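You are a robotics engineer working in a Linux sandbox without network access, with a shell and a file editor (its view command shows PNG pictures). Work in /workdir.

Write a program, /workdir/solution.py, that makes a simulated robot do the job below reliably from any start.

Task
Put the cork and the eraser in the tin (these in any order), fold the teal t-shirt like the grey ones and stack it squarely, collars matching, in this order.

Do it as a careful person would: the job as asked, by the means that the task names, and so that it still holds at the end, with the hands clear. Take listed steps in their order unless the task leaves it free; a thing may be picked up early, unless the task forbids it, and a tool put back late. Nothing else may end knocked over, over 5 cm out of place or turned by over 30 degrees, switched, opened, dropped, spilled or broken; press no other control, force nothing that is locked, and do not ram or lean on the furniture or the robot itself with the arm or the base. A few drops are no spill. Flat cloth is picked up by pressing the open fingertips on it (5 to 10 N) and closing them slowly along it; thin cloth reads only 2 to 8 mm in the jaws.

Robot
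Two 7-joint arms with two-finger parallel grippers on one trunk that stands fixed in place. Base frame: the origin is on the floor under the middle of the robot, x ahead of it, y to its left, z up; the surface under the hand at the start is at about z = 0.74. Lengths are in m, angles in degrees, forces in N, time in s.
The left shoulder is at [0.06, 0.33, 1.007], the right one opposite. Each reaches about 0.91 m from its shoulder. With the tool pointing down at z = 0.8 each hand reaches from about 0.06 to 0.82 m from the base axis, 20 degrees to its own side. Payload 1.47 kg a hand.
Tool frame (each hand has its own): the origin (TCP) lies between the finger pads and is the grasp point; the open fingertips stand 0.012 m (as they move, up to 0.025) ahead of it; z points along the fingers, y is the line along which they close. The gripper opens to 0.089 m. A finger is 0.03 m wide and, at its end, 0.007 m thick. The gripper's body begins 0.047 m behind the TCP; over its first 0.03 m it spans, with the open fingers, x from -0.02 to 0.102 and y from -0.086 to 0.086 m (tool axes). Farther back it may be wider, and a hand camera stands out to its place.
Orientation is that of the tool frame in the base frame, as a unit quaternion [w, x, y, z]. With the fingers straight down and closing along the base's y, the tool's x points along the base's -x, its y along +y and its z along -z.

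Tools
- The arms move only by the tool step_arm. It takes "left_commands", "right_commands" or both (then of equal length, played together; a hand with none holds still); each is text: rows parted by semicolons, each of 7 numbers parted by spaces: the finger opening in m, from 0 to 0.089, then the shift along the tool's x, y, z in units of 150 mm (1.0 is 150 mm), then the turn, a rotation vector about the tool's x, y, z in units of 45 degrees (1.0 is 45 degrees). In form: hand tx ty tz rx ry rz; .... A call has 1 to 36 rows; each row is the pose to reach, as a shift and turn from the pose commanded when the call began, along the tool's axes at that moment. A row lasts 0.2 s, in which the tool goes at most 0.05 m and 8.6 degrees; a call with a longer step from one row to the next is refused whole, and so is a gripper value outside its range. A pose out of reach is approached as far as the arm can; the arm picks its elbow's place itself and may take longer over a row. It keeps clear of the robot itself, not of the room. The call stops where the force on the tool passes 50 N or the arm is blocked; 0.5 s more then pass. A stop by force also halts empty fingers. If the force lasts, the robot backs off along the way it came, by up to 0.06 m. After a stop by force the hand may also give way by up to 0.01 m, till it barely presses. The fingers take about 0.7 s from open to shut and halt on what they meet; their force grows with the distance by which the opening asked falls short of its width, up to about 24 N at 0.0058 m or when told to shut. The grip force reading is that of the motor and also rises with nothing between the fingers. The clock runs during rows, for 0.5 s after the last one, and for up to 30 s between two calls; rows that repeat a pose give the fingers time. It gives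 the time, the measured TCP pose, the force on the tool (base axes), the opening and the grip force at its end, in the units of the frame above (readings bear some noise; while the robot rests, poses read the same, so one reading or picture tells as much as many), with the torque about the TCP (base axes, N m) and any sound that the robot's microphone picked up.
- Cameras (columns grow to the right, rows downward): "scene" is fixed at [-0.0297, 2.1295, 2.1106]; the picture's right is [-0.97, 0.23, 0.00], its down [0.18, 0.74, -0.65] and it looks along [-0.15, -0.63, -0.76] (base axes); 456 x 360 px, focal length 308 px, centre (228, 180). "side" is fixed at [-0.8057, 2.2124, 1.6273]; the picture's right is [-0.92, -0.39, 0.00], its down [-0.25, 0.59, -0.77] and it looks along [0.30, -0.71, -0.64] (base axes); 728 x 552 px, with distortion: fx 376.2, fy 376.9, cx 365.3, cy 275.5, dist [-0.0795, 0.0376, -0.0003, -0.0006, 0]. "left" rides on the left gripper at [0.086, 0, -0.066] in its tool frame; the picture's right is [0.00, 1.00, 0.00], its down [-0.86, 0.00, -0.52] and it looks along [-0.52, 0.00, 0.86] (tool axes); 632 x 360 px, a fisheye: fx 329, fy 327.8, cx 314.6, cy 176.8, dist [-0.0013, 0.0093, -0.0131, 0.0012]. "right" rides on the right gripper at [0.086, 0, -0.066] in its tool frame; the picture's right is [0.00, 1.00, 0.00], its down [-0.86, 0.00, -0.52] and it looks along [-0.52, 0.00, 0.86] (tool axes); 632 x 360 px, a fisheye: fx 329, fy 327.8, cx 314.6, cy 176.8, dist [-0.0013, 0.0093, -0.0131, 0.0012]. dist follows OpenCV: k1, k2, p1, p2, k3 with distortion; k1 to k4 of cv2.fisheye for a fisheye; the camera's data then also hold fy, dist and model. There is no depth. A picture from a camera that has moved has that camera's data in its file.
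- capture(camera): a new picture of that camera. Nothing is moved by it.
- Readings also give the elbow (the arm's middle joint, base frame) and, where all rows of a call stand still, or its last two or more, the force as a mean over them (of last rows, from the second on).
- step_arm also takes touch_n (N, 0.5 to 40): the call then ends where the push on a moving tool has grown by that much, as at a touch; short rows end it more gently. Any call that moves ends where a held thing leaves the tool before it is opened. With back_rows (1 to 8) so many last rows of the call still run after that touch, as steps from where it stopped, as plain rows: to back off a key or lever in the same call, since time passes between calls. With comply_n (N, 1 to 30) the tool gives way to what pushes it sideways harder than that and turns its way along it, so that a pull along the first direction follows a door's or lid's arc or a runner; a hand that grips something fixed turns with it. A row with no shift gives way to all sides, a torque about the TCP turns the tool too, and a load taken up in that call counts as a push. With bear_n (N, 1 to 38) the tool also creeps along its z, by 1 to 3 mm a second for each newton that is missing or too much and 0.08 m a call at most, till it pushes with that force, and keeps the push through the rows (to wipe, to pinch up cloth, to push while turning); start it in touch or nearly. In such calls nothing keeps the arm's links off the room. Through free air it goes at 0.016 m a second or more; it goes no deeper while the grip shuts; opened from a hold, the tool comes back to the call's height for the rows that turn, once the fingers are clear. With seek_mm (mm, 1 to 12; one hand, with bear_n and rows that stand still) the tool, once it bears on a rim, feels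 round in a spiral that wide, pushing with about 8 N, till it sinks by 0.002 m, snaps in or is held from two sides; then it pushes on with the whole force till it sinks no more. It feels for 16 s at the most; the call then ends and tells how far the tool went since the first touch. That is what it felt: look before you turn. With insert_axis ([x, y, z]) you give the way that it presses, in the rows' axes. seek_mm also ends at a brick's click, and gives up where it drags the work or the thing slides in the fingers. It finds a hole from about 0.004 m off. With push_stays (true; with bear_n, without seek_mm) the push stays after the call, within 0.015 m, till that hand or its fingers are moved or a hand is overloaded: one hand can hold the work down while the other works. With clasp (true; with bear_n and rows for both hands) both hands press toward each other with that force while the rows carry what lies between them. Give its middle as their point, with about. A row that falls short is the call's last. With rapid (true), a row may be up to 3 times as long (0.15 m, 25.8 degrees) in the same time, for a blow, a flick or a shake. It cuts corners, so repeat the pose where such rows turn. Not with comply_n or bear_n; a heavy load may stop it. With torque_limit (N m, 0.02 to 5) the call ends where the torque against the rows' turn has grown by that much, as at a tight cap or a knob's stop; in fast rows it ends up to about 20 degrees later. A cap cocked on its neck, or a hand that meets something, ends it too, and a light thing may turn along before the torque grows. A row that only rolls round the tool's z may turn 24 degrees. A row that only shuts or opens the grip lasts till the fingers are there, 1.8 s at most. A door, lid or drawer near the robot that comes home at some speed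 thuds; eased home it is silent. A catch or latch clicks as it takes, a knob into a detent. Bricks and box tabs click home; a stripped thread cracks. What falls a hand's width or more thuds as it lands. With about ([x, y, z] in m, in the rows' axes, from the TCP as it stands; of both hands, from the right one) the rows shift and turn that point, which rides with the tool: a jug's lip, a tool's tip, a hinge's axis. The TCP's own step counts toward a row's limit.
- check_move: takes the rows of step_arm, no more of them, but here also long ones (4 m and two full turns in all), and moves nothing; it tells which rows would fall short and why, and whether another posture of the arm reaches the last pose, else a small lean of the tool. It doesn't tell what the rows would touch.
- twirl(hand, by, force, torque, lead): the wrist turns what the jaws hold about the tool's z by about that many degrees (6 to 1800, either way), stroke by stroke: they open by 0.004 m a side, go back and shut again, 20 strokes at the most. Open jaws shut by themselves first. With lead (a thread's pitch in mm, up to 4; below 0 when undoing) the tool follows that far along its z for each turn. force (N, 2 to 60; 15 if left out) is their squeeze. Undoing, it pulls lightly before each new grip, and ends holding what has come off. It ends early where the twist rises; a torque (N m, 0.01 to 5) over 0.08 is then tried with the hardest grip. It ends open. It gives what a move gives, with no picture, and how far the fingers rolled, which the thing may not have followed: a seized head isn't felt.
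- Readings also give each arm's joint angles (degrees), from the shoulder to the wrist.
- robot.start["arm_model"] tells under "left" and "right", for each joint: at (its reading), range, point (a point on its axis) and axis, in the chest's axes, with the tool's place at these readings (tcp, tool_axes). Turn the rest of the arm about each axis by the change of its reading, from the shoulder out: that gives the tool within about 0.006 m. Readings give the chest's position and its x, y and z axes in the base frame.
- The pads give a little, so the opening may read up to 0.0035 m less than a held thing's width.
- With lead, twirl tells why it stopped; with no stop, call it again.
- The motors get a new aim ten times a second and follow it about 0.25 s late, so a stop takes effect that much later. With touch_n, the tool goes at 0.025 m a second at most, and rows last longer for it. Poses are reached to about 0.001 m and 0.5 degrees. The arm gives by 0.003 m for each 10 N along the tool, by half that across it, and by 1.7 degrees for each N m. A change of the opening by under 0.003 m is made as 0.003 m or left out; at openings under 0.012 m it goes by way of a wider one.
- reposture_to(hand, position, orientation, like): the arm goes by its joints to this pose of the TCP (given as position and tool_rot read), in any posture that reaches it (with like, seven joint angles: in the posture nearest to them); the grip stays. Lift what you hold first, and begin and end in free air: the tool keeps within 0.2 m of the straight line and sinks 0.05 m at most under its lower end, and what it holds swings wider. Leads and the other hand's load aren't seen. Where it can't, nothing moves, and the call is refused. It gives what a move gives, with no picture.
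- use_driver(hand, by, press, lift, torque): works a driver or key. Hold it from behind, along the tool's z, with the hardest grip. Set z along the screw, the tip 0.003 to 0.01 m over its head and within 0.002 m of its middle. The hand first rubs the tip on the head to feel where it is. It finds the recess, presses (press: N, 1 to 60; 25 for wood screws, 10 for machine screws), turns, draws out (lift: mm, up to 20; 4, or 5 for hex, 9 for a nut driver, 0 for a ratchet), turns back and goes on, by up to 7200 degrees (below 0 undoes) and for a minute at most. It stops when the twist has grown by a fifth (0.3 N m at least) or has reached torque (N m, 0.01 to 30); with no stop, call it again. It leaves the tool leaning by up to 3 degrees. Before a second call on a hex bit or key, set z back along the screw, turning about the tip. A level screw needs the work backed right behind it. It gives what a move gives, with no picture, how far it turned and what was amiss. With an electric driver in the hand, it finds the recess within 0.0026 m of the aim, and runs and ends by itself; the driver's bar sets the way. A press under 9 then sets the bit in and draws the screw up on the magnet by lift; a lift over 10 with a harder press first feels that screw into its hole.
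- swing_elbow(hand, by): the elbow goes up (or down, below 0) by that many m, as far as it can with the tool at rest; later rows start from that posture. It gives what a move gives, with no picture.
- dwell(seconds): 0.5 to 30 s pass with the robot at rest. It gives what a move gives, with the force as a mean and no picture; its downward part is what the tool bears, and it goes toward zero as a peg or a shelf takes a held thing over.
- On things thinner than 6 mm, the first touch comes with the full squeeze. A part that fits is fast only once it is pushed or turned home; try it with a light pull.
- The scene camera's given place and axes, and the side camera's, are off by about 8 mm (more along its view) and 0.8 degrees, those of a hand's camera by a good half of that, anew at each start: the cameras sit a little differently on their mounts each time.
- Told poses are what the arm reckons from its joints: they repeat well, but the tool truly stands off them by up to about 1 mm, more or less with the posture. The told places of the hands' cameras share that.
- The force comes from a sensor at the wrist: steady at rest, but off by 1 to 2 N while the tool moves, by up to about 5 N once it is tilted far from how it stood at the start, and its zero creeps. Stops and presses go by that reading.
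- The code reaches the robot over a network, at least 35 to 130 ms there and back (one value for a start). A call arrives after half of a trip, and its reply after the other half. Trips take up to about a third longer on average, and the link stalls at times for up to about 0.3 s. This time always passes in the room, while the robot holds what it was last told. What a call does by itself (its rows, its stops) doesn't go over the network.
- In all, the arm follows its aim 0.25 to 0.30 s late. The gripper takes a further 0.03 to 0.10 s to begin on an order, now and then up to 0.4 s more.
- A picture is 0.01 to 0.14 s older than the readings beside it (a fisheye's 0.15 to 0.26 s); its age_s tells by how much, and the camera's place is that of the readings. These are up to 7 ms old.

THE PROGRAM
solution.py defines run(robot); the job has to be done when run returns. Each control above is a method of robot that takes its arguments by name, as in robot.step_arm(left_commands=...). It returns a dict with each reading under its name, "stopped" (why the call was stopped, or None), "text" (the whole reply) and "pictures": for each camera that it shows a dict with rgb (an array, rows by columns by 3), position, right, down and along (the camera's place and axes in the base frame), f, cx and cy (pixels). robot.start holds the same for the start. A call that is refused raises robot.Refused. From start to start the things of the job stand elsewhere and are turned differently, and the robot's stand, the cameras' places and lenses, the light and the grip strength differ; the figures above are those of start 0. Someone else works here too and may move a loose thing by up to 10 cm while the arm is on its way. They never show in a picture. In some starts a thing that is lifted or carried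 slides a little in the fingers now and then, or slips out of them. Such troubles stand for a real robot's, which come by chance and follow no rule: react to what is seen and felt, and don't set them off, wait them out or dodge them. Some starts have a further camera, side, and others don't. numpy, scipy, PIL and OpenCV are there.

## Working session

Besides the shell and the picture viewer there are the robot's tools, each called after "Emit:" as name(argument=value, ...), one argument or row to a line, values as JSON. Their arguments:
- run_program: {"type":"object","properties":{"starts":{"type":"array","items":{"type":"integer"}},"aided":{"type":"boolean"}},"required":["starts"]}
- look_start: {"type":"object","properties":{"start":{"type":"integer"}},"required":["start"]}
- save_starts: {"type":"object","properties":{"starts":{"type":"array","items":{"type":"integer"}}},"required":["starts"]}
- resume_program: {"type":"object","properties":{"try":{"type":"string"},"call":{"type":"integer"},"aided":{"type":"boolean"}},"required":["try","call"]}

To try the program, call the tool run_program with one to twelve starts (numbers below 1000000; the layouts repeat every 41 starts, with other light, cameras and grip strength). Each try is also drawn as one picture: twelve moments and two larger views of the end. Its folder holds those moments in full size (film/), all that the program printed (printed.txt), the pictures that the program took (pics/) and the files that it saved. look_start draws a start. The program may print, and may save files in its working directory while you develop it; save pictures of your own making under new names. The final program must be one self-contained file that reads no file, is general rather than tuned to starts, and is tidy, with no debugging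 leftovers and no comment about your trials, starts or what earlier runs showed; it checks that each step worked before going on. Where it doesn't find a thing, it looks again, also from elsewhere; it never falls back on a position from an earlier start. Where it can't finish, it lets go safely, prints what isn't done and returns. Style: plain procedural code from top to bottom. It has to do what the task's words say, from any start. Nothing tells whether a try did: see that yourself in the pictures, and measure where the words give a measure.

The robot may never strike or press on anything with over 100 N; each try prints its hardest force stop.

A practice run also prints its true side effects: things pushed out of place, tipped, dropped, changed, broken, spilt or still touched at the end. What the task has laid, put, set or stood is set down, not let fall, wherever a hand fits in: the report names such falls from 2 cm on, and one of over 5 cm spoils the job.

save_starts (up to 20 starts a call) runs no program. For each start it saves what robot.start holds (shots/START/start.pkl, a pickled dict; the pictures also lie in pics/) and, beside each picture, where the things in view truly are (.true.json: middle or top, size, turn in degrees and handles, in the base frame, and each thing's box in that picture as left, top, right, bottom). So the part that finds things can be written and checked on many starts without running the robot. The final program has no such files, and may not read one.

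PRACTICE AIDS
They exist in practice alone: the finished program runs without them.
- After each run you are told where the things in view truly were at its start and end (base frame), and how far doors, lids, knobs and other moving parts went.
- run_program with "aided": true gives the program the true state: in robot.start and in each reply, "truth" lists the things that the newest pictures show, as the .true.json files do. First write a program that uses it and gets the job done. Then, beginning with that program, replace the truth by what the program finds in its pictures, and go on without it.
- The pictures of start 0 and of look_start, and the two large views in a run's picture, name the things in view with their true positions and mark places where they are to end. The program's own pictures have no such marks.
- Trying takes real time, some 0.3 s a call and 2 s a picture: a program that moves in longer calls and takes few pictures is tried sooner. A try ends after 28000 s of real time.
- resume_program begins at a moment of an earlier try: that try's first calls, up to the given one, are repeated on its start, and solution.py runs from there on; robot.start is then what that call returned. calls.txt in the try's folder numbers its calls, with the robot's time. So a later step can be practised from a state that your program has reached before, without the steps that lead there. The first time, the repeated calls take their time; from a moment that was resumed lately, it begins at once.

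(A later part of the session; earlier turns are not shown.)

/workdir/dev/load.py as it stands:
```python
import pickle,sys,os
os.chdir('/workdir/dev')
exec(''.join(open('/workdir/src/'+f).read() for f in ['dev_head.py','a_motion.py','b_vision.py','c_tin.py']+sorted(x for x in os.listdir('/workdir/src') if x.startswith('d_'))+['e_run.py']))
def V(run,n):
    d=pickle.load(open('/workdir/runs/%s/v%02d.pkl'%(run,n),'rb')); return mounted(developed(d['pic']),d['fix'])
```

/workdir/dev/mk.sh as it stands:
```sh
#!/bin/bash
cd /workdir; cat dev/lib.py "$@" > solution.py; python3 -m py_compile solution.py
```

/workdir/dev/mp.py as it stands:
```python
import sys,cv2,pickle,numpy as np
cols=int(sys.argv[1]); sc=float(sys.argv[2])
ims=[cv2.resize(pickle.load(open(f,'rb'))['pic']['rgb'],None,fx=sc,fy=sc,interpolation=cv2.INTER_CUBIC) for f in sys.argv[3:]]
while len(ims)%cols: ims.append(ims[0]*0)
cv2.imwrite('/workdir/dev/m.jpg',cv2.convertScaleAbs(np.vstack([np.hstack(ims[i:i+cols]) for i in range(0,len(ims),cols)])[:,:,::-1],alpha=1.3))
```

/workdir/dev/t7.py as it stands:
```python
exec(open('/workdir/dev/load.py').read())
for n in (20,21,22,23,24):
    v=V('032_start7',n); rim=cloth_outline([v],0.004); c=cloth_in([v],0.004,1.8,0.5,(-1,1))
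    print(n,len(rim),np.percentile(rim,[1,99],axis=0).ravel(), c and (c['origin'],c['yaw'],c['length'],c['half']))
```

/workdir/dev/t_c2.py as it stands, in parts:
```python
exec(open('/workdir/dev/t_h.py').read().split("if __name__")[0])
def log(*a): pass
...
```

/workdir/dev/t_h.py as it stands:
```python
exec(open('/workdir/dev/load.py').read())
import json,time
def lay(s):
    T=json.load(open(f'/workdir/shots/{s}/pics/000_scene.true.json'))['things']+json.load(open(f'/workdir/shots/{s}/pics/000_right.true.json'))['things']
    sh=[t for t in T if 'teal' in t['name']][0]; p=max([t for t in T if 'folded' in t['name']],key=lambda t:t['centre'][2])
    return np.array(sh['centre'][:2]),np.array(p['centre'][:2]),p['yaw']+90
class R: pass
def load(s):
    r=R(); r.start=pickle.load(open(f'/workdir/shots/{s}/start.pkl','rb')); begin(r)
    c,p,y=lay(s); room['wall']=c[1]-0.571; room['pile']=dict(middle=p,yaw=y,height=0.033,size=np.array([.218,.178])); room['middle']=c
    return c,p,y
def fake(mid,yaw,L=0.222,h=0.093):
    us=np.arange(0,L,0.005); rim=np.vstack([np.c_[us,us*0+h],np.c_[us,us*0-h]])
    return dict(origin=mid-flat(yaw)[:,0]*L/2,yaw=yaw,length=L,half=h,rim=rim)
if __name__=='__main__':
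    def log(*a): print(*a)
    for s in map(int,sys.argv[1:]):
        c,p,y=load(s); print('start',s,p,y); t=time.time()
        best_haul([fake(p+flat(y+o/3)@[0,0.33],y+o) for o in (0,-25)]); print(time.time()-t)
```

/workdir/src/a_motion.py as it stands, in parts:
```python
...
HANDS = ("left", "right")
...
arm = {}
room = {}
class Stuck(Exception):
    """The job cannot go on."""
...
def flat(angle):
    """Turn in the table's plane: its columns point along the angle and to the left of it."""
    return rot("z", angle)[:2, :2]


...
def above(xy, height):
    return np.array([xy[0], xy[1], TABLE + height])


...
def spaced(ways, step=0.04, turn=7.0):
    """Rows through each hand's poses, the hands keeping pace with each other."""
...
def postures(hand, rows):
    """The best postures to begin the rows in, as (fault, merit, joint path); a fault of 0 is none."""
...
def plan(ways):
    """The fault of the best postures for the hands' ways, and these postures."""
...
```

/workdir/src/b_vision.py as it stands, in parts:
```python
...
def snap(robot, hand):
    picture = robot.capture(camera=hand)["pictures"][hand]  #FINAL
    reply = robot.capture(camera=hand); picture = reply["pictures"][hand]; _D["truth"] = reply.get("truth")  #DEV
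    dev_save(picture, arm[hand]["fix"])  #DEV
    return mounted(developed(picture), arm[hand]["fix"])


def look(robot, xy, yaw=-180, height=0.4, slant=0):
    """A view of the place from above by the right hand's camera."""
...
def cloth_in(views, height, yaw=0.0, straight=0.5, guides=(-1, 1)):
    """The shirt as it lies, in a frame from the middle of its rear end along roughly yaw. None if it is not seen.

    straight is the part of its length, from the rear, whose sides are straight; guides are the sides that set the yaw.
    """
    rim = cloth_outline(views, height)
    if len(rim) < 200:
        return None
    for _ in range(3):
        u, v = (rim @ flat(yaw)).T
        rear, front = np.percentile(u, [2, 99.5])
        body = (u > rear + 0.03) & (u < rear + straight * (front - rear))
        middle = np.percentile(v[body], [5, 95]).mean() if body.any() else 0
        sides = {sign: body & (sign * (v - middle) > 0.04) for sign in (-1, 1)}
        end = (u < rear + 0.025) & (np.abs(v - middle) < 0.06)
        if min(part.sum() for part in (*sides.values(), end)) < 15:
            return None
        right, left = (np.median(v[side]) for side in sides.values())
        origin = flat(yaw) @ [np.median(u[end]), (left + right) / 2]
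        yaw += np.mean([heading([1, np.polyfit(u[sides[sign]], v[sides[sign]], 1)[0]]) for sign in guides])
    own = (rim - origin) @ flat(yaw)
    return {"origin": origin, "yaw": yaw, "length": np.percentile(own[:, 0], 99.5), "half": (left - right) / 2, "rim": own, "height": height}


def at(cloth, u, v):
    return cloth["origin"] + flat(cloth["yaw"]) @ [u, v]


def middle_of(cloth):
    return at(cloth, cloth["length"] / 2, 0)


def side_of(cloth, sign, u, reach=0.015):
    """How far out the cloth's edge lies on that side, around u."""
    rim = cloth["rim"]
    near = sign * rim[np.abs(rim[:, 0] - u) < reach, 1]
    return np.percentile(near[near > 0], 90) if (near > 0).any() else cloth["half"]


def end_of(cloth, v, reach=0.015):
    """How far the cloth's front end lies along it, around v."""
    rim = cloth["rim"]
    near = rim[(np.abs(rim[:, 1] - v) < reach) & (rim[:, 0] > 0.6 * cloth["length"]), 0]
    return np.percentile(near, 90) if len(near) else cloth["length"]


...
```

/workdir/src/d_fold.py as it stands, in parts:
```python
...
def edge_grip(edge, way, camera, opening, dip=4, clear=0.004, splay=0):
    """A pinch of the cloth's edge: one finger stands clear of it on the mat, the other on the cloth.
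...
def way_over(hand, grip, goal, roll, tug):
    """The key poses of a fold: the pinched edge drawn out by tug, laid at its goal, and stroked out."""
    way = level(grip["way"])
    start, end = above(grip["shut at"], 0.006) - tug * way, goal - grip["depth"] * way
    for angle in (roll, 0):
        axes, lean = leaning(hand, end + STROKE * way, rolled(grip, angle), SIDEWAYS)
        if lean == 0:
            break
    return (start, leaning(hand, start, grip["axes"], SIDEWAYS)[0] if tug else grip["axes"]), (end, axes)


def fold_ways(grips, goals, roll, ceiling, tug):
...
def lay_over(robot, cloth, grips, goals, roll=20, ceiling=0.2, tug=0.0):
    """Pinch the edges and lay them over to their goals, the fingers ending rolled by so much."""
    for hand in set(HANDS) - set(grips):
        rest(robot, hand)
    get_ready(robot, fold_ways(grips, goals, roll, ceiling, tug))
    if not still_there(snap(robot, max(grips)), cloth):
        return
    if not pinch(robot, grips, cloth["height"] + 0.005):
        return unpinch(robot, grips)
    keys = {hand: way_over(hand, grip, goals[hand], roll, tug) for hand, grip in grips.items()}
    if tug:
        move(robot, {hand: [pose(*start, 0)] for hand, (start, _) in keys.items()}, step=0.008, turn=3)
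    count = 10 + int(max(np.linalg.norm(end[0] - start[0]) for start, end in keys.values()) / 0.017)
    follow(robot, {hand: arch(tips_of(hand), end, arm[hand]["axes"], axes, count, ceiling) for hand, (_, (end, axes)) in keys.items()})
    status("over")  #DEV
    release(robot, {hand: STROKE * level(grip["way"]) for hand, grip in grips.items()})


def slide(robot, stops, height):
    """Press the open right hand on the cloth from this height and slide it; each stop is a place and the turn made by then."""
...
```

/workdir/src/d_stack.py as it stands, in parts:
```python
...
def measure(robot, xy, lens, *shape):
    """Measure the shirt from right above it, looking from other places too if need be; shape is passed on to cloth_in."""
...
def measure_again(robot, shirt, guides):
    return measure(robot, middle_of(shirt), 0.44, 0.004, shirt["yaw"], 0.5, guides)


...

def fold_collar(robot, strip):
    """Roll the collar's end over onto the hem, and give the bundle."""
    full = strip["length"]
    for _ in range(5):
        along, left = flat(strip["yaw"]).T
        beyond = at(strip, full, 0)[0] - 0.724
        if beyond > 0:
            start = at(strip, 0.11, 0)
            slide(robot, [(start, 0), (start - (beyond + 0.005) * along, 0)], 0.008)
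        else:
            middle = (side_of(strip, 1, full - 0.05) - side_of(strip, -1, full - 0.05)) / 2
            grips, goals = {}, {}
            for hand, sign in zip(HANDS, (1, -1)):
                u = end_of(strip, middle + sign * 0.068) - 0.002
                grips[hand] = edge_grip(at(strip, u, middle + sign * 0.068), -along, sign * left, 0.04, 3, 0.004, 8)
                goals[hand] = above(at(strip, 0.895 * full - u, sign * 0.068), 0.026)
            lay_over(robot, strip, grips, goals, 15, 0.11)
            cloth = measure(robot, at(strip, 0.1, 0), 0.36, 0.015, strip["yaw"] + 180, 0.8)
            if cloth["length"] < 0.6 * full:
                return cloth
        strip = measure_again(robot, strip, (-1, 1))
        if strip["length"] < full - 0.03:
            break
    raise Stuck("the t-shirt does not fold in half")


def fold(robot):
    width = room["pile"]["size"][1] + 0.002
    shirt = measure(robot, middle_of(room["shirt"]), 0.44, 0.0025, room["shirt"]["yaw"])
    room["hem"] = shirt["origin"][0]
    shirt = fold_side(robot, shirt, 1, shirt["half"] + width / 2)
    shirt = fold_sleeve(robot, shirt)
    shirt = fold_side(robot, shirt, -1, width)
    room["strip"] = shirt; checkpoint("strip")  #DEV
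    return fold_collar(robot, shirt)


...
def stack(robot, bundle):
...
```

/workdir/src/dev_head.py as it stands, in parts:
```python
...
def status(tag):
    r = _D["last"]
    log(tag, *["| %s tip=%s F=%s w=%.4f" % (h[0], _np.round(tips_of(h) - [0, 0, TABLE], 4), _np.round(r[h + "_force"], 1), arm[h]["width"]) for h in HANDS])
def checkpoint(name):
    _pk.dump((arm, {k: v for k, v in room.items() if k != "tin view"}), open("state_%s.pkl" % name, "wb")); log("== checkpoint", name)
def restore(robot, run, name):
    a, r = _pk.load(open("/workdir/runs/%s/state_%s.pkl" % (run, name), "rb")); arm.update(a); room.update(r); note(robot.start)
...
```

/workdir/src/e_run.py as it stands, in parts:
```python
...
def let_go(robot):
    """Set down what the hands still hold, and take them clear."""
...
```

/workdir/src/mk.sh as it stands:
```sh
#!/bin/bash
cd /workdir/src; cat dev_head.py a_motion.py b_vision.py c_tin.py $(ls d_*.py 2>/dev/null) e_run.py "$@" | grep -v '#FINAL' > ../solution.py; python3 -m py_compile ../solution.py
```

```bash
cd /workdir; cat > dev/t_c.py <<'E'
exec(open('/workdir/dev/t_h.py').read().split("if __name__")[0])
def log(*a): pass
seen=set()
for s in range(41):
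    c,p,y=load(s); key=tuple(np.round(c,2))
    if key in seen or key[0]>0.55: continue
    seen.add(key)
    for yaw in (-2,2):
      for tug,roll in ((0.04,15),(0.04,7),(0.04,0),(0.07,15),(0.07,7),(0.07,0)):
        hem=min(c[0]-0.232,0.719-0.446); full=0.446
        strip=dict(origin=np.array([hem,c[1]-0.003]),yaw=yaw)
        along,left=flat(yaw).T; grips={};goals={}
        for hand,sign in zip(HANDS,(1,-1)):
            u=0.436
            grips[hand]=edge_grip(at(strip,u,sign*0.068),-along,sign*left,0.04,3,0.004,8)
            goals[hand]=above(at(strip,0.895*full-u+tug,sign*0.068),0.026)
        ways=fold_ways(grips,goals,roll,0.11,tug); f,j=plan(ways)
        rows=spaced(ways,0.05,10); lim=np.array(arm['right']['model']['range']); out=[]
        for h in HANDS:
            o=postures(h,rows[h])[0][2]; out.append('J4 %.0f J6 %.0f J7 %.0f'%(o[:,3].max(),o[:,5].min(),o[:,6].max()))
        print(s,key,yaw,tug,roll,'%.2f'%f,room['why'],out)
E
python3 dev/t_c.py
```

```text
0 (0.52, 0.02) -2 0.04 15 0.00 gap 0.094 wall 0.074 faults 0.00 0.00 ['J4 172 J6 3 J7 142', 'J4 166 J6 6 J7 164']
0 (0.52, 0.02) -2 0.04 7 0.00 gap 0.094 wall 0.082 faults 0.00 0.00 ['J4 167 J6 13 J7 122', 'J4 163 J6 13 J7 140']
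0 (0.52, 0.02) -2 0.04 0 0.00 gap 0.094 wall 0.090 faults 0.00 0.00 ['J4 162 J6 22 J7 117', 'J4 159 J6 20 J7 127']
0 (0.52, 0.02) -2 0.07 15 0.15 gap 0.094 wall 0.095 faults 0.00 0.15 ['J4 168 J6 3 J7 148', 'J4 163 J6 6 J7 168']
0 (0.52, 0.02) -2 0.07 7 0.00 gap 0.094 wall 0.089 faults 0.00 0.00 ['J4 163 J6 13 J7 122', 'J4 159 J6 13 J7 139']
0 (0.52, 0.02) -2 0.07 0 0.00 gap 0.094 wall 0.096 faults 0.00 0.00 ['J4 158 J6 22 J7 116', 'J4 155 J6 21 J7 126']
0 (0.52, 0.02) 2 0.04 15 0.00 gap 0.094 wall 0.062 faults 0.00 0.00 ['J4 172 J6 4 J7 148', 'J4 165 J6 6 J7 166']
0 (0.52, 0.02) 2 0.04 7 0.00 gap 0.094 wall 0.081 faults 0.00 0.00 ['J4 168 J6 13 J7 128', 'J4 162 J6 13 J7 134']
0 (0.52, 0.02) 2 0.04 0 0.00 gap 0.094 wall 0.090 faults 0.00 0.00 ['J4 163 J6 21 J7 121', 'J4 158 J6 21 J7 123']
0 (0.52, 0.02) 2 0.07 15 0.00 gap 0.094 wall 0.071 faults 0.00 0.00 ['J4 168 J6 4 J7 150', 'J4 162 J6 6 J7 166']
0 (0.52, 0.02) 2 0.07 7 0.00 gap 0.094 wall 0.089 faults 0.00 0.00 ['J4 164 J6 13 J7 125', 'J4 158 J6 13 J7 132']
0 (0.52, 0.02) 2 0.07 0 0.00 gap 0.094 wall 0.097 faults 0.00 0.00 ['J4 159 J6 22 J7 117', 'J4 153 J6 22 J7 122']
1 (0.52, 0.07) -2 0.04 15 0.93 gap 0.067 wall 0.111 faults 0.03 0.89 ['J4 173 J6 10 J7 120', 'J4 153 J6 22 J7 118']
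1 (0.52, 0.07) -2 0.04 7 0.00 gap 0.094 wall 0.059 faults 0.00 0.00 ['J4 173 J6 14 J7 111', 'J4 155 J6 14 J7 156']
1 (0.52, 0.07) -2 0.04 0 0.00 gap 0.094 wall 0.065 faults 0.00 0.00 ['J4 168 J6 24 J7 108', 'J4 151 J6 20 J7 138']
1 (0.52, 0.07) -2 0.07 15 0.00 gap 0.084 wall 0.111 faults 0.00 0.00 ['J4 172 J6 3 J7 112', 'J4 150 J6 22 J7 113']
1 (0.52, 0.07) -2 0.07 7 0.00 gap 0.094 wall 0.063 faults 0.00 0.00 ['J4 168 J6 14 J7 109', 'J4 151 J6 15 J7 151']
1 (0.52, 0.07) -2 0.07 0 0.00 gap 0.094 wall 0.069 faults 0.00 0.00 ['J4 163 J6 24 J7 106', 'J4 148 J6 21 J7 135']
1 (0.52, 0.07) 2 0.04 15 1.01 gap 0.067 wall 0.111 faults 0.09 0.92 ['J4 174 J6 12 J7 121', 'J4 153 J6 20 J7 113']
1 (0.52, 0.07) 2 0.04 7 0.00 gap 0.094 wall 0.058 faults 0.00 0.00 ['J4 173 J6 15 J7 110', 'J4 154 J6 14 J7 148']
1 (0.52, 0.07) 2 0.04 0 0.00 gap 0.094 wall 0.065 faults 0.00 0.00 ['J4 169 J6 23 J7 112', 'J4 150 J6 21 J7 133']
1 (0.52, 0.07) 2 0.07 15 0.00 gap 0.079 wall 0.111 faults 0.00 0.00 ['J4 172 J6 4 J7 115', 'J4 150 J6 20 J7 109']
1 (0.52, 0.07) 2 0.07 7 0.00 gap 0.094 wall 0.064 faults 0.00 0.00 ['J4 169 J6 14 J7 113', 'J4 151 J6 15 J7 143']
1 (0.52, 0.07) 2 0.07 0 0.00 gap 0.094 wall 0.071 faults 0.00 0.00 ['J4 164 J6 23 J7 110', 'J4 146 J6 22 J7 130']
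4 (0.47, 0.07) -2 0.04 15 0.60 gap 0.093 wall 0.050 faults 0.60 0.00 ['J4 178 J6 17 J7 120', 'J4 161 J6 8 J7 163']
4 (0.47, 0.07) -2 0.04 7 0.01 gap 0.094 wall 0.054 faults 0.01 0.00 ['J4 173 J6 28 J7 120', 'J4 158 J6 14 J7 160']
4 (0.47, 0.07) -2 0.04 0 0.00 gap 0.094 wall 0.059 faults 0.00 0.00 ['J4 172 J6 24 J7 111', 'J4 155 J6 19 J7 141']
4 (0.47, 0.07) -2 0.07 15 1.04 gap 0.068 wall 0.111 faults 0.09 0.95 ['J4 174 J6 10 J7 119', 'J4 153 J6 24 J7 117']
4 (0.47, 0.07) -2 0.07 7 0.00 gap 0.094 wall 0.058 faults 0.00 0.00 ['J4 172 J6 16 J7 108', 'J4 155 J6 14 J7 156']
4 (0.47, 0.07) -2 0.07 0 0.00 gap 0.094 wall 0.064 faults 0.00 0.00 ['J4 168 J6 24 J7 108', 'J4 152 J6 20 J7 138']
4 (0.47, 0.07) 2 0.04 15 2.07 gap 0.094 wall 0.059 faults 0.63 1.44 ['J4 178 J6 18 J7 121', 'J4 160 J6 8 J7 174']
4 (0.47, 0.07) 2 0.04 7 0.10 gap 0.094 wall 0.053 faults 0.10 0.00 ['J4 174 J6 29 J7 121', 'J4 158 J6 14 J7 153']
4 (0.47, 0.07) 2 0.04 0 0.00 gap 0.094 wall 0.059 faults 0.00 0.00 ['J4 172 J6 26 J7 110', 'J4 154 J6 20 J7 136']
4 (0.47, 0.07) 2 0.07 15 1.07 gap 0.067 wall 0.111 faults 0.18 0.89 ['J4 174 J6 11 J7 120', 'J4 153 J6 22 J7 112']
4 (0.47, 0.07) 2 0.07 7 0.00 gap 0.094 wall 0.058 faults 0.00 0.00 ['J4 173 J6 17 J7 112', 'J4 154 J6 14 J7 149']
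4 (0.47, 0.07) 2 0.07 0 0.00 gap 0.094 wall 0.065 faults 0.00 0.00 ['J4 169 J6 23 J7 112', 'J4 151 J6 21 J7 133']
6 (0.47, 0.02) -2 0.04 15 0.00 gap 0.094 wall 0.055 faults 0.00 0.00 ['J4 173 J6 5 J7 119', 'J4 169 J6 6 J7 165']
6 (0.47, 0.02) -2 0.04 7 0.00 gap 0.094 wall 0.071 faults 0.00 0.00 ['J4 171 J6 13 J7 127', 'J4 166 J6 13 J7 142']
6 (0.47, 0.02) -2 0.04 0 0.00 gap 0.094 wall 0.080 faults 0.00 0.00 ['J4 166 J6 22 J7 121', 'J4 162 J6 20 J7 130']
6 (0.47, 0.02) -2 0.07 15 0.00 gap 0.094 wall 0.073 faults 0.00 0.00 ['J4 172 J6 3 J7 145', 'J4 167 J6 6 J7 162']
6 (0.47, 0.02) -2 0.07 7 0.00 gap 0.094 wall 0.080 faults 0.00 0.00 ['J4 167 J6 13 J7 125', 'J4 163 J6 13 J7 140']
6 (0.47, 0.02) -2 0.07 0 0.00 gap 0.094 wall 0.089 faults 0.00 0.00 ['J4 162 J6 22 J7 119', 'J4 159 J6 20 J7 127']
6 (0.47, 0.02) 2 0.04 15 0.00 gap 0.094 wall 0.058 faults 0.00 0.00 ['J4 173 J6 6 J7 125', 'J4 170 J6 5 J7 155']
6 (0.47, 0.02) 2 0.04 7 0.00 gap 0.094 wall 0.078 faults 0.00 0.00 ['J4 171 J6 13 J7 130', 'J4 166 J6 13 J7 133']
6 (0.47, 0.02) 2 0.04 0 0.00 gap 0.094 wall 0.089 faults 0.00 0.00 ['J4 167 J6 21 J7 124', 'J4 161 J6 21 J7 123']
6 (0.47, 0.02) 2 0.07 15 0.00 gap 0.094 wall 0.066 faults 0.00 0.00 ['J4 173 J6 3 J7 147', 'J4 166 J6 5 J7 162']
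6 (0.47, 0.02) 2 0.07 7 0.00 gap 0.094 wall 0.088 faults 0.00 0.00 ['J4 168 J6 13 J7 128', 'J4 162 J6 13 J7 133']
6 (0.47, 0.02) 2 0.07 0 0.00 gap 0.094 wall 0.097 faults 0.00 0.00 ['J4 164 J6 21 J7 121', 'J4 158 J6 21 J7 122']
19 (0.47, -0.03) -2 0.04 15 0.00 gap 0.094 wall 0.104 faults 0.00 0.00 ['J4 167 J6 6 J7 163', 'J4 173 J6 13 J7 124']
19 (0.47, -0.03) -2 0.04 7 0.00 gap 0.094 wall 0.116 faults 0.00 0.00 ['J4 163 J6 13 J7 142', 'J4 172 J6 15 J7 120']
19 (0.47, -0.03) -2 0.04 0 0.00 gap 0.094 wall 0.107 faults 0.00 0.00 ['J4 159 J6 20 J7 129', 'J4 169 J6 22 J7 121']
19 (0.47, -0.03) -2 0.07 15 0.00 gap 0.094 wall 0.127 faults 0.00 0.00 ['J4 164 J6 5 J7 145', 'J4 173 J6 5 J7 118']
19 (0.47, -0.03) -2 0.07 7 0.00 gap 0.094 wall 0.109 faults 0.00 0.00 ['J4 160 J6 13 J7 140', 'J4 170 J6 13 J7 123']
19 (0.47, -0.03) -2 0.07 0 0.00 gap 0.094 wall 0.120 faults 0.00 0.00 ['J4 156 J6 21 J7 127', 'J4 166 J6 22 J7 118']
19 (0.47, -0.03) 2 0.04 15 0.00 gap 0.094 wall 0.112 faults 0.00 0.00 ['J4 167 J6 7 J7 166', 'J4 172 J6 11 J7 123']
19 (0.47, -0.03) 2 0.04 7 0.00 gap 0.094 wall 0.095 faults 0.00 0.00 ['J4 164 J6 13 J7 146', 'J4 173 J6 14 J7 121']
19 (0.47, -0.03) 2 0.04 0 0.00 gap 0.094 wall 0.108 faults 0.00 0.00 ['J4 160 J6 20 J7 132', 'J4 168 J6 23 J7 117']
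19 (0.47, -0.03) 2 0.07 15 0.00 gap 0.094 wall 0.130 faults 0.00 0.00 ['J4 164 J6 6 J7 165', 'J4 173 J6 3 J7 116']
19 (0.47, -0.03) 2 0.07 7 0.00 gap 0.094 wall 0.110 faults 0.00 0.00 ['J4 161 J6 13 J7 145', 'J4 169 J6 13 J7 119']
19 (0.47, -0.03) 2 0.07 0 0.00 gap 0.094 wall 0.122 faults 0.00 0.00 ['J4 157 J6 20 J7 130', 'J4 164 J6 23 J7 114']
```

```bash
cd /workdir/src; python3 - <<'E'
s=open('b_vision.py').read()
s=s.replace('''        end = (u < rear + 0.025) & (np.abs(v - middle) < 0.06)
        if min(part.sum() for part in (*sides.values(), end)) < 15:
            return None
''','''        if min(side.sum() for side in sides.values()) < 15:
            return None
''').replace("np.median(u[end])","np.median(u[u < rear + 0.01])")
open('b_vision.py','w').write(s)
s=open('d_stack.py').read()
a=s.index('def fold_collar'); b=s.index('def fold(robot')
s=s[:a]+'''def fold_collar(robot, strip):
    """Roll the collar's end over onto the hem, and give the bundle.

    The strip is slid into reach for the pinch, and drawn out again so that the hem is clear of the table's edge and of the trunk.
    """
    full = strip["length"]
    for _ in range(5):
        along, left = flat(strip["yaw"]).T
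        collar = at(strip, strip["length"], 0)[0]
        if collar > 0.724:
            start = at(strip, 0.11, 0)
            slide(robot, [(start, 0), (start - (collar - 0.719) * along, 0)], 0.008)
        else:
            tug = np.clip(max(room["hem"] - 0.015, 0.3) - (collar - full), 0.015, 0.065)
            crease = strip["length"] - 0.5525 * full
            middle = (side_of(strip, 1, full - 0.05) - side_of(strip, -1, full - 0.05)) / 2
            grips, goals = {}, {}
            for hand, sign in zip(HANDS, (1, -1)):
                u = end_of(strip, middle + sign * 0.068) - 0.002
                grips[hand] = edge_grip(at(strip, u, middle + sign * 0.068), -along, sign * left, 0.04, 3, 0.004, 8)
                goals[hand] = above(at(strip, 2 * crease - u + tug, sign * 0.068), 0.026)
            lay_over(robot, strip, grips, goals, 2, 0.11, tug)
            cloth = measure(robot, at(strip, 0.1 + tug, 0), 0.36, 0.015, strip["yaw"] + 180, 0.8)
            if cloth["length"] < 0.6 * full:
                return cloth
        strip = measure_again(robot, strip, (-1, 1))
        if strip["length"] < full - 0.03:
            break
    raise Stuck("the t-shirt does not fold in half")


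'''+s[b:]
open('d_stack.py','w').write(s)
E
cat > x5.py <<'E'
def run(robot):
    restore(robot, "033_start7", "strip")
    bundle = room["bundle"] = fold_collar(robot, room["strip"]); checkpoint("bundle")
    look(robot, middle_of(bundle), -90, 0.14, 45)
    stack(robot, bundle)
    look(robot, room["pile"]["middle"], -270, 0.22, 45)
    let_go(robot)
E
./mk.sh x5.py; cd ..; python3 dev/t7.py; tail -6 runs/033_start7/calls.txt
```

```text
20 631 [ 0.3324 -0.0789  0.7797  0.1173] (array([0.3365, 0.0143]), 2.5546137330755405, 0.44555101584818424, 0.09273706944055846)
21 528 [ 0.2906 -0.0821  0.7208  0.1152] (array([0.2955, 0.012 ]), 2.589808278184628, 0.42675965525751275, 0.09301908370407397)
22 581 [ 0.2719 -0.0819  0.7195  0.1157] (array([0.2763, 0.0111]), 2.5589810939875424, 0.4444339842216071, 0.09330874763880447)
23 525 [ 0.2729 -0.0818  0.721   0.1145] (array([0.277 , 0.0112]), 2.3727840616678106, 0.44527271690448234, 0.09309681393038252)
24 518 [ 0.2736 -0.082   0.7213  0.1156] (array([0.2772, 0.0109]), 2.5896423940625013, 0.4452318422752669, 0.09318680699346842)
94 164.5 s reposture_to
95 168.9 s reposture_to
96 170.1 s step_arm
97 170.2 s capture
98 173.6 s reposture_to
99 173.7 s capture
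```

```bash
cd /workdir/src; python3 - <<'E'
s=open('d_stack.py').read()
s=s.replace('''            start = at(strip, 0.11, 0)
            slide(robot, [(start, 0), (start - (collar - 0.719) * along, 0)], 0.008)
''','''            start = at(strip, 0.11, 0)
            strip["origin"] = at(strip, 0.719 - collar, 0)
            slide(robot, [(start, 0), (at(strip, 0.11, 0), 0)], 0.008)
''')
open('d_stack.py','w').write(s)
E
./mk.sh x5.py
```

```text
(no output)
```

Emit:
resume_program(
  try="033_start7",
  call=97,
  aided=true,
)

```text
start 7: the program ran to its end; ended at 340 s after 83 calls; force stops 0; side effects: none; picture: runs/035_start7/film.png
truly, at the start (base frame, m): cork middle [0.388, -0.223, 0.757], turned -51.0 degrees; tin top [0.759, -0.398, 0.744], turned -112.0 degrees; eraser middle [0.423, 0.314, 0.748], turned 24.0 degrees; teal t-shirt middle [0.571, 0.02, 0.742], its own corners (two of the hem, then the upper outer ends) [[0.34, -0.146, 0.742], [0.339, 0.187, 0.742], [0.686, 0.273, 0.743], [0.686, -0.232, 0.743]], the middle of its top edge [0.774, 0.02, 0.742], 100% lying open; palette middle [0.443, 0.383, 0.749], turned -90.0 degrees; thimble cup middle [0.37, 0.381, 0.753], turned -90.0 degrees; folded grey t-shirt middle [0.5, -0.417, 0.771], turned -89.0 degrees; folded grey t-shirt middle [0.51, -0.413, 0.75], turned -91.0 degrees; wooden painting handle middle [0.448, 0.453, 0.768], turned -90.0 degrees; model cradle middle [0.536, 0.41, 0.747], turned -90.0 degrees; thimble cup middle [0.37, 0.443, 0.753], turned -90.0 degrees; coal store middle [0.632, 0.44, 0.774], turned -90.0 degrees
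truly, at the end (base frame, m): cork middle [0.748, -0.424, 0.761], turned -77.0 degrees; tin top [0.76, -0.398, 0.744], turned -113.0 degrees; eraser middle [0.772, -0.359, 0.752], turned -3.0 degrees; teal t-shirt middle [0.491, -0.417, 0.794], its own corners (two of the hem, then the upper outer ends) [[0.596, -0.382, 0.793], [0.592, -0.454, 0.793], [0.5, -0.369, 0.803], [0.505, -0.377, 0.804]], the middle of its top edge [0.589, -0.402, 0.791], 27% lying open; thimble cup middle [0.37, 0.443, 0.753], turned -90.0 degrees; thimble cup middle [0.37, 0.381, 0.753], turned -90.0 degrees; wooden painting handle middle [0.448, 0.453, 0.768], turned -90.0 degrees; folded grey t-shirt middle [0.501, -0.422, 0.771], turned -88.0 degrees; palette middle [0.443, 0.383, 0.749], turned -90.0 degrees; folded grey t-shirt middle [0.51, -0.414, 0.75], turned -91.0 degrees; drip tray middle [0.365, 0.579, 0.746], turned -90.0 degrees; purple brush middle [0.424, 0.566, 0.756], turned 1.0 degrees; model cradle middle [0.536, 0.41, 0.747], turned -90.0 degrees; coal store middle [0.632, 0.44, 0.774], turned -90.0 degrees
```

```bash
cd /workdir; grep -v "plan\|truth grey" runs/035_start7/log.txt | cut -c1-200; python3 dev/mp.py 3 0.9 runs/035_start7/v*.pkl
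```

```text
 178.8 pressed | l tip=[0.2998 0.4201 0.2851] F=[ 0.   0.1 -0.3] w=0.0260 | r tip=[0.4446 0.0188 0.0047] F=[-1.1 -0.9  4.1] w=0.0801
 181.0 slid | l tip=[0.2998 0.4201 0.285 ] F=[ 0.1 -0.1  0.1] w=0.0260 | r tip=[0.3845 0.018  0.0049] F=[ 1.3 -0.2  4. ] w=0.0803
 188.7 picture v01
 188.7    truth {'centre': [0.506, 0.016, 0.747], 'top_z': 0.773, 'corners': [[0.276, 0.102, 0.745], [0.276, -0.068, 0.746], [0.699, -0.069, 0.75], [0.701, 0.106, 0.752]]}
 188.7 cloth [0.2759 0.0171] yaw -0.1 len 0.4441 half 0.0901
 188.7    left  [91. 91. 90. 90. 90. 91. 92. 91. 91. 91. 91.] right [90. 90. 90. 90. 90. 90. 89. 87. 88. 87. 86.]
 188.7    end   [428. 441. 440. 433. 430. 432. 438. 444. 431.]
 197.6 picture v02
 197.6    truth {'centre': [0.506, 0.016, 0.747], 'top_z': 0.773, 'corners': [[0.276, 0.102, 0.745], [0.276, -0.068, 0.746], [0.699, -0.069, 0.75], [0.701, 0.106, 0.752]]}
 197.6 still there? 306 [0.002  0.0023 0.0027]
 201.9 pressed | l tip=[0.7012 0.0859 0.0038] F=[-0.5  0.3  5.7] w=0.0400 | r tip=[ 0.7008 -0.0482  0.0047] F=[-1.2 -1.2  5.9] w=0.0400
 204.5 pinched | l tip=[0.6824 0.0851 0.0044] F=[ 1.3 -0.6  5.6] w=0.0021 | r tip=[ 0.6827 -0.047   0.0058] F=[1.5 0.2 5.3] w=0.0052
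 213.8 over | l tip=[0.3164 0.0865 0.0225] F=[ 0.7 -1.1  1.7] w=0.0021 | r tip=[ 0.3169 -0.0512  0.0193] F=[0.4 0.8 1.5] w=0.0029
 227.6 picture v03
 227.6    truth {'centre': [0.396, 0.014, 0.753], 'top_z': 0.779, 'corners': [[0.291, -0.064, 0.747], [0.48, -0.079, 0.75], [0.488, 0.104, 0.763], [0.298, 0.117, 0.751]]}
 227.6 cloth [0.4918 0.0089] yaw 175.0 len 0.2144 half 0.0929
 227.6    left  [91. 94. 93. 93. 92.] right [96. 94. 94. 92. 91.]
 227.6    end   [203. 207. 215. 205. 214. 214. 214. 199. 196.]
 227.6 == checkpoint bundle
 233.0 picture v04
 233.0    truth {'centre': [0.455, 0.019, 0.754], 'top_z': 0.796, 'corners': [[0.312, 0.048, 0.752], [0.422, -0.096, 0.755], [0.577, -0.006, 0.749], [0.477, 0.146, 0.763]]}
 240.3 picture v05
 240.3    truth {'centre': [0.454, 0.019, 0.753], 'top_z': 0.776, 'corners': [[0.312, 0.048, 0.752], [0.409, -0.107, 0.742], [0.577, -0.006, 0.749], [0.477, 0.146, 0.763]]}
 242.3 picture v06
 242.3    truth {'centre': [0.454, 0.019, 0.753], 'top_z': 0.776, 'corners': [[0.312, 0.048, 0.752], [0.409, -0.107, 0.742], [0.577, -0.006, 0.749], [0.477, 0.146, 0.763]]}
 242.3 pile {'middle': array([ 0.5004, -0.4174]), 'yaw': 2.6301609992911494, 'height': 0.033331154508360085, 'size': array([0.2188, 0.1783]), 'score': 0.8145039428203852}
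 252.6 pressed | l tip=[0.3003 0.4198 0.2848] F=[ 0.1 -0.3 -0.2] w=0.0260 | r tip=[0.3853 0.019  0.0082] F=[-0.1 -0.3  3.2] w=0.0803
 264.3 slid | l tip=[0.3002 0.4198 0.2848] F=[ 0.2 -0.3 -0.3] w=0.0260 | r tip=[ 0.5261 -0.0881  0.0059] F=[-0.9  0.7  3.5] w=0.0809
 271.9 picture v07
 271.9    truth {'centre': [0.471, -0.057, 0.753], 'top_z': 0.776, 'corners': [[0.37, 0.018, 0.749], [0.396, -0.162, 0.762], [0.587, -0.143, 0.752], [0.571, 0.034, 0.742]]}
 273.0 picture v08
 273.0    truth {'centre': [0.471, -0.057, 0.753], 'top_z': 0.776, 'corners': [[0.37, 0.018, 0.749], [0.396, -0.162, 0.762], [0.587, -0.143, 0.752], [0.571, 0.034, 0.742]]}
 273.0 cloth [ 0.3614 -0.0403] yaw -2.5 len 0.2316 half 0.0955
 273.0    left  [67. 76. 82. 86. 89.] right [ 96. 118. 112. 107. 101.]
 273.0    end   [229. 232. 227. 226. 212. 211. 208. 208. 201.]
 284.1 pressed | l tip=[0.3003 0.4198 0.2848] F=[ 0.   0.1 -0.3] w=0.0260 | r tip=[ 0.4773 -0.0451  0.012 ] F=[-0.2 -0.5  3.2] w=0.0801
 286.5 slid | l tip=[0.3003 0.4198 0.2848] F=[0.1 0.  0.1] w=0.0260 | r tip=[ 0.5253 -0.0877  0.0112] F=[-1.3  0.6  4. ] w=0.0803
 294.3 picture v09
 294.3    truth {'centre': [0.516, -0.096, 0.753], 'top_z': 0.774, 'corners': [[0.413, -0.174, 0.763], [0.602, -0.213, 0.752], [0.637, -0.035, 0.742], [0.442, 0.006, 0.749]]}
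 294.3 cloth [ 0.4206 -0.0794] yaw -11.7 len 0.2131 half 0.0943
 294.3    left  [92. 94. 95. 95. 94.] right [97. 94. 95. 94. 94.]
 294.3    end   [206. 212. 211. 206. 201. 203. 202. 206. 199.]
 294.3 == checkpoint staged
 294.3 haul 0.025 0
 299.0 picture v10
 299.0    truth {'centre': [0.516, -0.096, 0.753], 'top_z': 0.774, 'corners': [[0.413, -0.174, 0.763], [0.602, -0.213, 0.752], [0.637, -0.035, 0.742], [0.442, 0.006, 0.749]]}
 299.0 still there? 380 [0.0018 0.0034 0.0058]
 305.4 pressed | l tip=[ 0.4402 -0.159   0.0073] F=[-1.9  2.2  5.7] w=0.0543 | r tip=[ 0.5687 -0.1812  0.0043] F=[-1.7 -1.6  6.4] w=0.0543
 308.1 pinched | l tip=[ 0.4464 -0.1346  0.0098] F=[ 0.6 -1.1  5.9] w=0.0081 | r tip=[ 0.5752 -0.1553  0.0072] F=[-0.9 -1.8  5.7] w=0.0091
 310.4 hauled | l tip=[ 0.4323 -0.1779  0.0966] F=[1.6 0.9 0. ] w=0.0073 | r tip=[ 0.5613 -0.2055  0.0991] F=[-1.3  0.2 -0.5] w=0.0091
 315.2 hauled | l tip=[ 0.4289 -0.4609  0.067 ] F=[3.8 0.7 1.6] w=0.0073 | r tip=[ 0.5612 -0.4645  0.0614] F=[-1.5  0.   0.4] w=0.0083
 323.0 == checkpoint drawn
 330.4 picture v11
 330.4    truth {'centre': [0.491, -0.417, 0.794], 'top_z': 0.821, 'corners': [[0.391, -0.338, 0.79], [0.414, -0.513, 0.798], [0.601, -0.515, 0.791], [0.599, -0.334, 0.783]]}
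 330.4 stacked [ 0.3912 -0.4247] yaw 2.7 len 0.2173 half 0.0946
 330.4    left  [90. 93. 95. 97. 98.] right [92. 92. 95. 97. 99.]
 330.4    end   [208. 211. 218. 209. 205. 208. 207. 217. 210.]
 330.4 OFF [-0.0008 -0.0021] 0.10105248298099534
 333.5 picture v12
 333.5    truth {'centre': [0.491, -0.417, 0.794], 'top_z': 0.821, 'corners': [[0.391, -0.338, 0.79], [0.414, -0.513, 0.798], [0.601, -0.515, 0.791], [0.599, -0.334, 0.783]]}
```

View /workdir/dev/m.jpg

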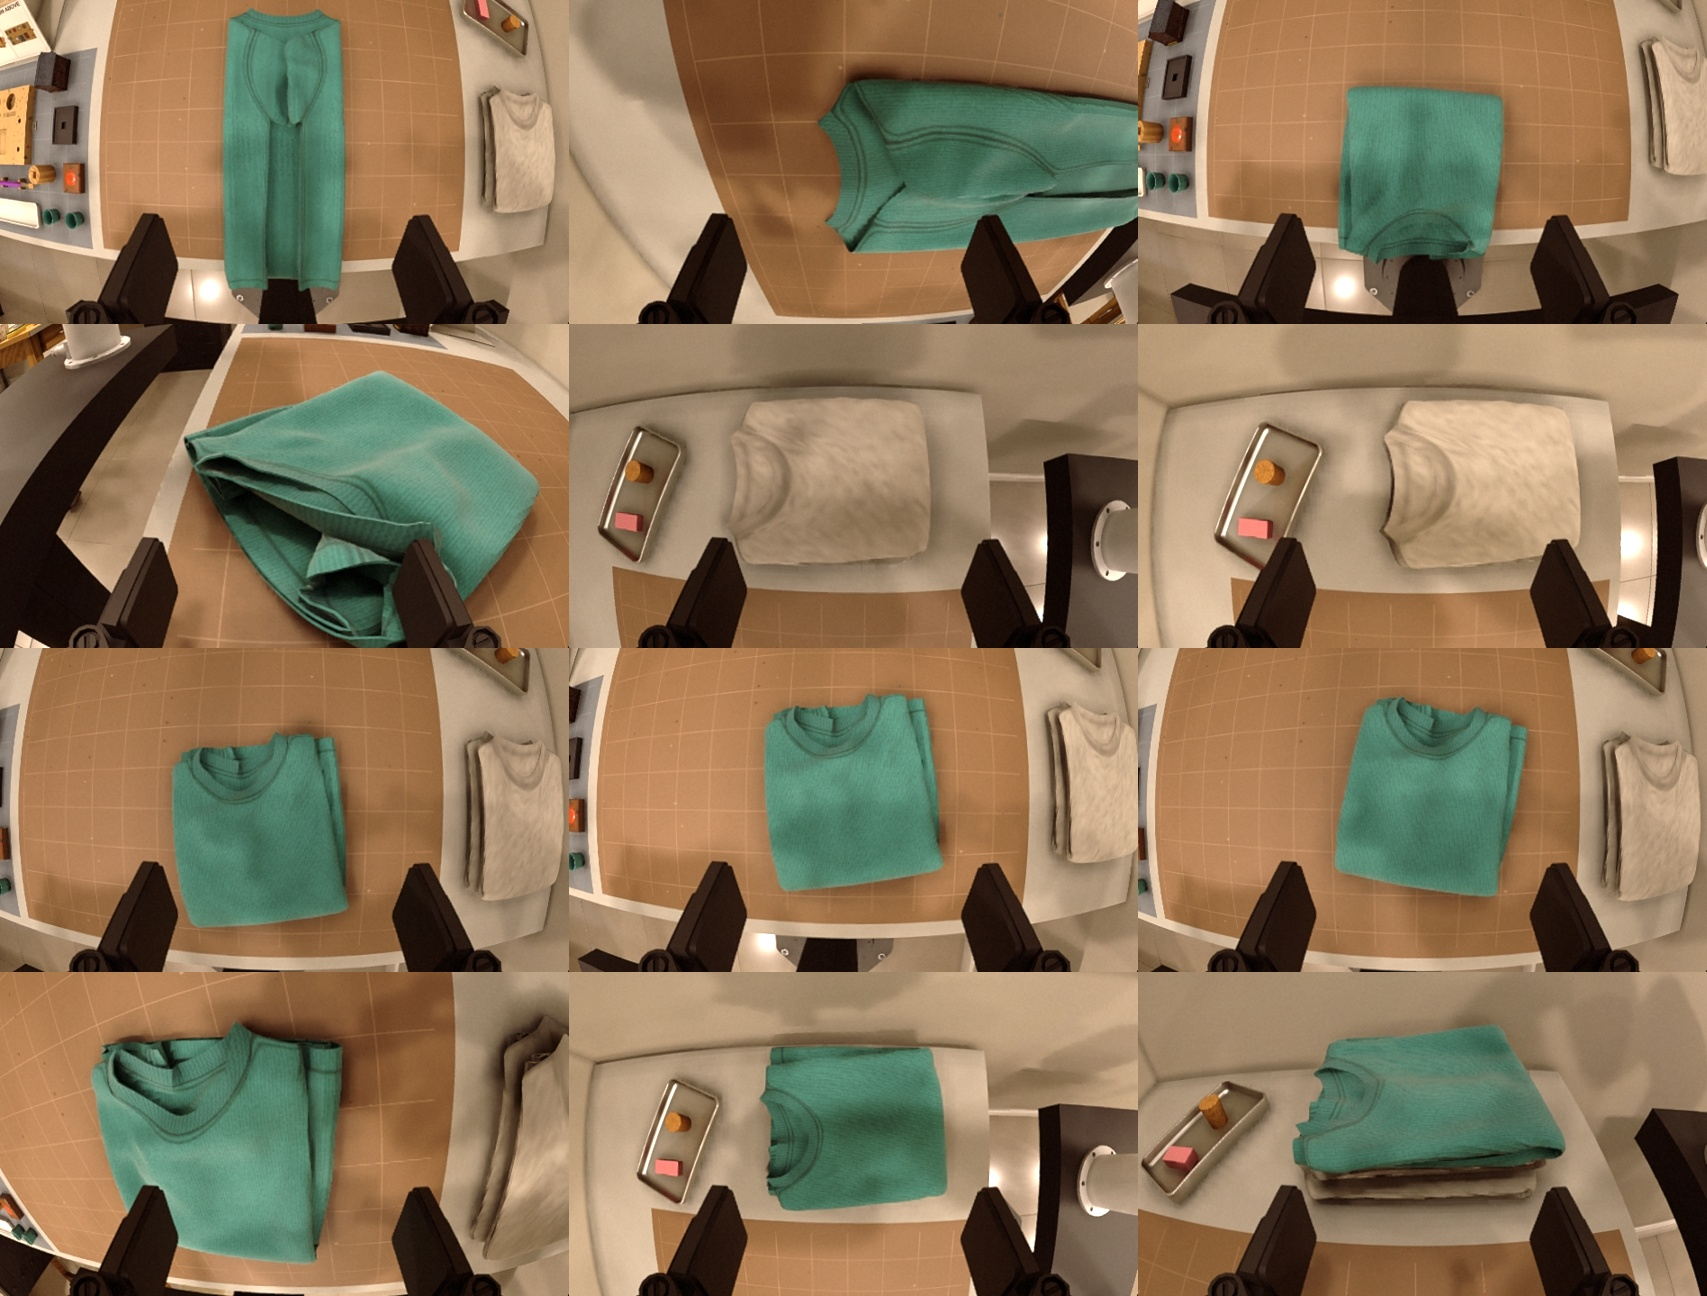

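```bash
cd /workdir/src; sed -i 's/above(grip\["shut at"\], 0.006) - tug \* way/above(grip["shut at"], 0.014 if tug else 0.003) - tug * way/' d_fold.py
python3 - <<'E'
s=open('d_fold.py').read()
s=s.replace('''step=0.008, turn=3)
''','''step=0.008, turn=3)
        status("tugged"); snap(robot, "right")  #DEV
''').replace('''    status("over")  #DEV
''','''    status("over")  #DEV
    if tug: snap(robot, "right")  #DEV
''')
open('d_fold.py','w').write(s)
E
cat > x5.py <<'E'
def run(robot):
    restore(robot, "033_start7", "strip")
    bundle = room["bundle"] = fold_collar(robot, room["strip"]); checkpoint("bundle")
    look(robot, middle_of(bundle), -90, 0.22, 40)
E
./mk.sh x5.py
```

```text
(no output)
```

Emit:
resume_program(
  try="033_start7",
  call=97,
  aided=true,
)

```text
start 7: the program ran to its end; ended at 235 s after 31 calls; force stops 0; side effects: none; picture: runs/036_start7/film.png
truly, at the start (base frame, m): cork middle [0.388, -0.223, 0.757], turned -51.0 degrees; tin top [0.759, -0.398, 0.744], turned -112.0 degrees; eraser middle [0.423, 0.314, 0.748], turned 24.0 degrees; teal t-shirt middle [0.571, 0.02, 0.742], its own corners (two of the hem, then the upper outer ends) [[0.34, -0.146, 0.742], [0.339, 0.187, 0.742], [0.686, 0.273, 0.743], [0.686, -0.232, 0.743]], the middle of its top edge [0.774, 0.02, 0.742], 100% lying open; palette middle [0.443, 0.383, 0.749], turned -90.0 degrees; thimble cup middle [0.37, 0.381, 0.753], turned -90.0 degrees; folded grey t-shirt middle [0.5, -0.417, 0.771], turned -89.0 degrees; folded grey t-shirt middle [0.51, -0.413, 0.75], turned -91.0 degrees; wooden painting handle middle [0.448, 0.453, 0.768], turned -90.0 degrees; model cradle middle [0.536, 0.41, 0.747], turned -90.0 degrees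; thimble cup middle [0.37, 0.443, 0.753], turned -90.0 degrees; coal store middle [0.632, 0.44, 0.774], turned -90.0 degrees
truly, at the end (base frame, m): tin top [0.76, -0.398, 0.744], turned -113.0 degrees; teal t-shirt middle [0.398, 0.013, 0.753], its own corners (two of the hem, then the upper outer ends) [[0.301, -0.002, 0.756], [0.305, 0.053, 0.752], [0.38, -0.03, 0.765], [0.374, -0.022, 0.764]], the middle of its top edge [0.291, 0.02, 0.752], 26% lying open; thimble cup middle [0.37, 0.443, 0.753], turned -90.0 degrees; thimble cup middle [0.37, 0.381, 0.753], turned -90.0 degrees; folded grey t-shirt middle [0.5, -0.417, 0.771], turned -89.0 degrees; folded grey t-shirt middle [0.51, -0.413, 0.75], turned -91.0 degrees; wooden painting handle middle [0.448, 0.453, 0.768], turned -90.0 degrees; palette middle [0.443, 0.383, 0.749], turned -90.0 degrees; drip tray middle [0.365, 0.579, 0.746], turned -90.0 degrees; purple brush middle [0.424, 0.566, 0.756], turned 1.0 degrees; model cradle middle [0.536, 0.41, 0.747], turned -90.0 degrees; coal store middle [0.632, 0.44, 0.774], turned -90.0 degrees
```

```bash
cd /workdir; R=$(ls -d runs/* | tail -1); grep -v "plan\|truth grey" $R/log.txt | cut -c1-200; python3 dev/mp.py 3 0.9 $R/v*.pkl
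```

```text
 179.0 pressed | l tip=[0.2996 0.4202 0.285 ] F=[0.1 0.  0. ] w=0.0260 | r tip=[0.444  0.0181 0.0049] F=[-1.1 -1.   3.8] w=0.0801
 181.2 slid | l tip=[0.2997 0.4202 0.2849] F=[-0.1  0.1  0. ] w=0.0260 | r tip=[0.3847 0.0181 0.0049] F=[ 1.7 -0.2  4.6] w=0.0803
 188.9 picture v01
 188.9    truth {'centre': [0.506, 0.017, 0.747], 'top_z': 0.773, 'corners': [[0.276, 0.103, 0.746], [0.276, -0.067, 0.747], [0.701, -0.067, 0.751], [0.701, 0.107, 0.752]]}
 188.9 cloth [0.2761 0.0178] yaw 0.2 len 0.4446 half 0.0899
 188.9    left  [91. 91. 90. 89. 91. 91. 91. 91. 90. 90. 90.] right [90. 90. 90. 90. 90. 90. 89. 88. 88. 88. 87.]
 188.9    end   [429. 442. 440. 433. 431. 433. 439. 445. 432.]
 197.8 picture v02
 197.8    truth {'centre': [0.506, 0.017, 0.747], 'top_z': 0.773, 'corners': [[0.276, 0.103, 0.746], [0.276, -0.067, 0.747], [0.701, -0.067, 0.751], [0.701, 0.107, 0.752]]}
 197.8 still there? 282 [0.0022 0.0025 0.0028]
 202.9 pressed | l tip=[0.7018 0.0868 0.0037] F=[-0.5  0.8  5.9] w=0.0400 | r tip=[ 0.702  -0.046   0.0043] F=[-0.7 -0.3  5.9] w=0.0400
 205.6 pinched | l tip=[0.6835 0.0865 0.0047] F=[ 2.1 -0.7  5.6] w=0.0031 | r tip=[ 0.6839 -0.0453  0.0055] F=[1.5 0.  5.3] w=0.0052
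 207.9 tugged | l tip=[0.7284 0.0889 0.0081] F=[ 0.4 -0.6  0.7] w=0.0021 | r tip=[ 0.7287 -0.0479  0.0086] F=[-0.5  0.4  0.8] w=0.0029
 207.9 picture v03
 207.9    truth {'centre': [0.552, 0.017, 0.747], 'top_z': 0.773, 'corners': [[0.322, 0.105, 0.753], [0.322, -0.069, 0.753], [0.73, -0.069, 0.746], [0.733, 0.111, 0.753]]}
 215.4 over | l tip=[0.3166 0.0869 0.0261] F=[ 1. -1.  1.] w=0.0021 | r tip=[ 0.3169 -0.05    0.0257] F=[0.1 0.7 0.7] w=0.0029
 215.4 picture v04
 215.4    truth {'centre': [0.398, 0.013, 0.753], 'top_z': 0.78, 'corners': [[0.299, -0.067, 0.75], [0.482, -0.081, 0.752], [0.493, 0.103, 0.746], [0.307, 0.112, 0.742]]}
 229.2 picture v05
 229.2    truth {'centre': [0.398, 0.013, 0.753], 'top_z': 0.778, 'corners': [[0.299, -0.07, 0.748], [0.49, -0.074, 0.751], [0.493, 0.103, 0.746], [0.3, 0.106, 0.769]]}
 229.2 cloth [0.4959 0.0058] yaw 174.9 len 0.2165 half 0.0919
 229.2    left  [93. 93. 92. 91. 89.] right [98. 93. 92. 91. 89.]
 229.2    end   [209. 211. 215. 207. 217. 217. 217. 214. 203.]
 229.2 == checkpoint bundle
 234.5 picture v06
 234.5    truth {'centre': [0.398, 0.013, 0.753], 'top_z': 0.778, 'corners': [[0.299, -0.07, 0.748], [0.49, -0.074, 0.751], [0.493, 0.103, 0.746], [0.3, 0.106, 0.769]]}
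```

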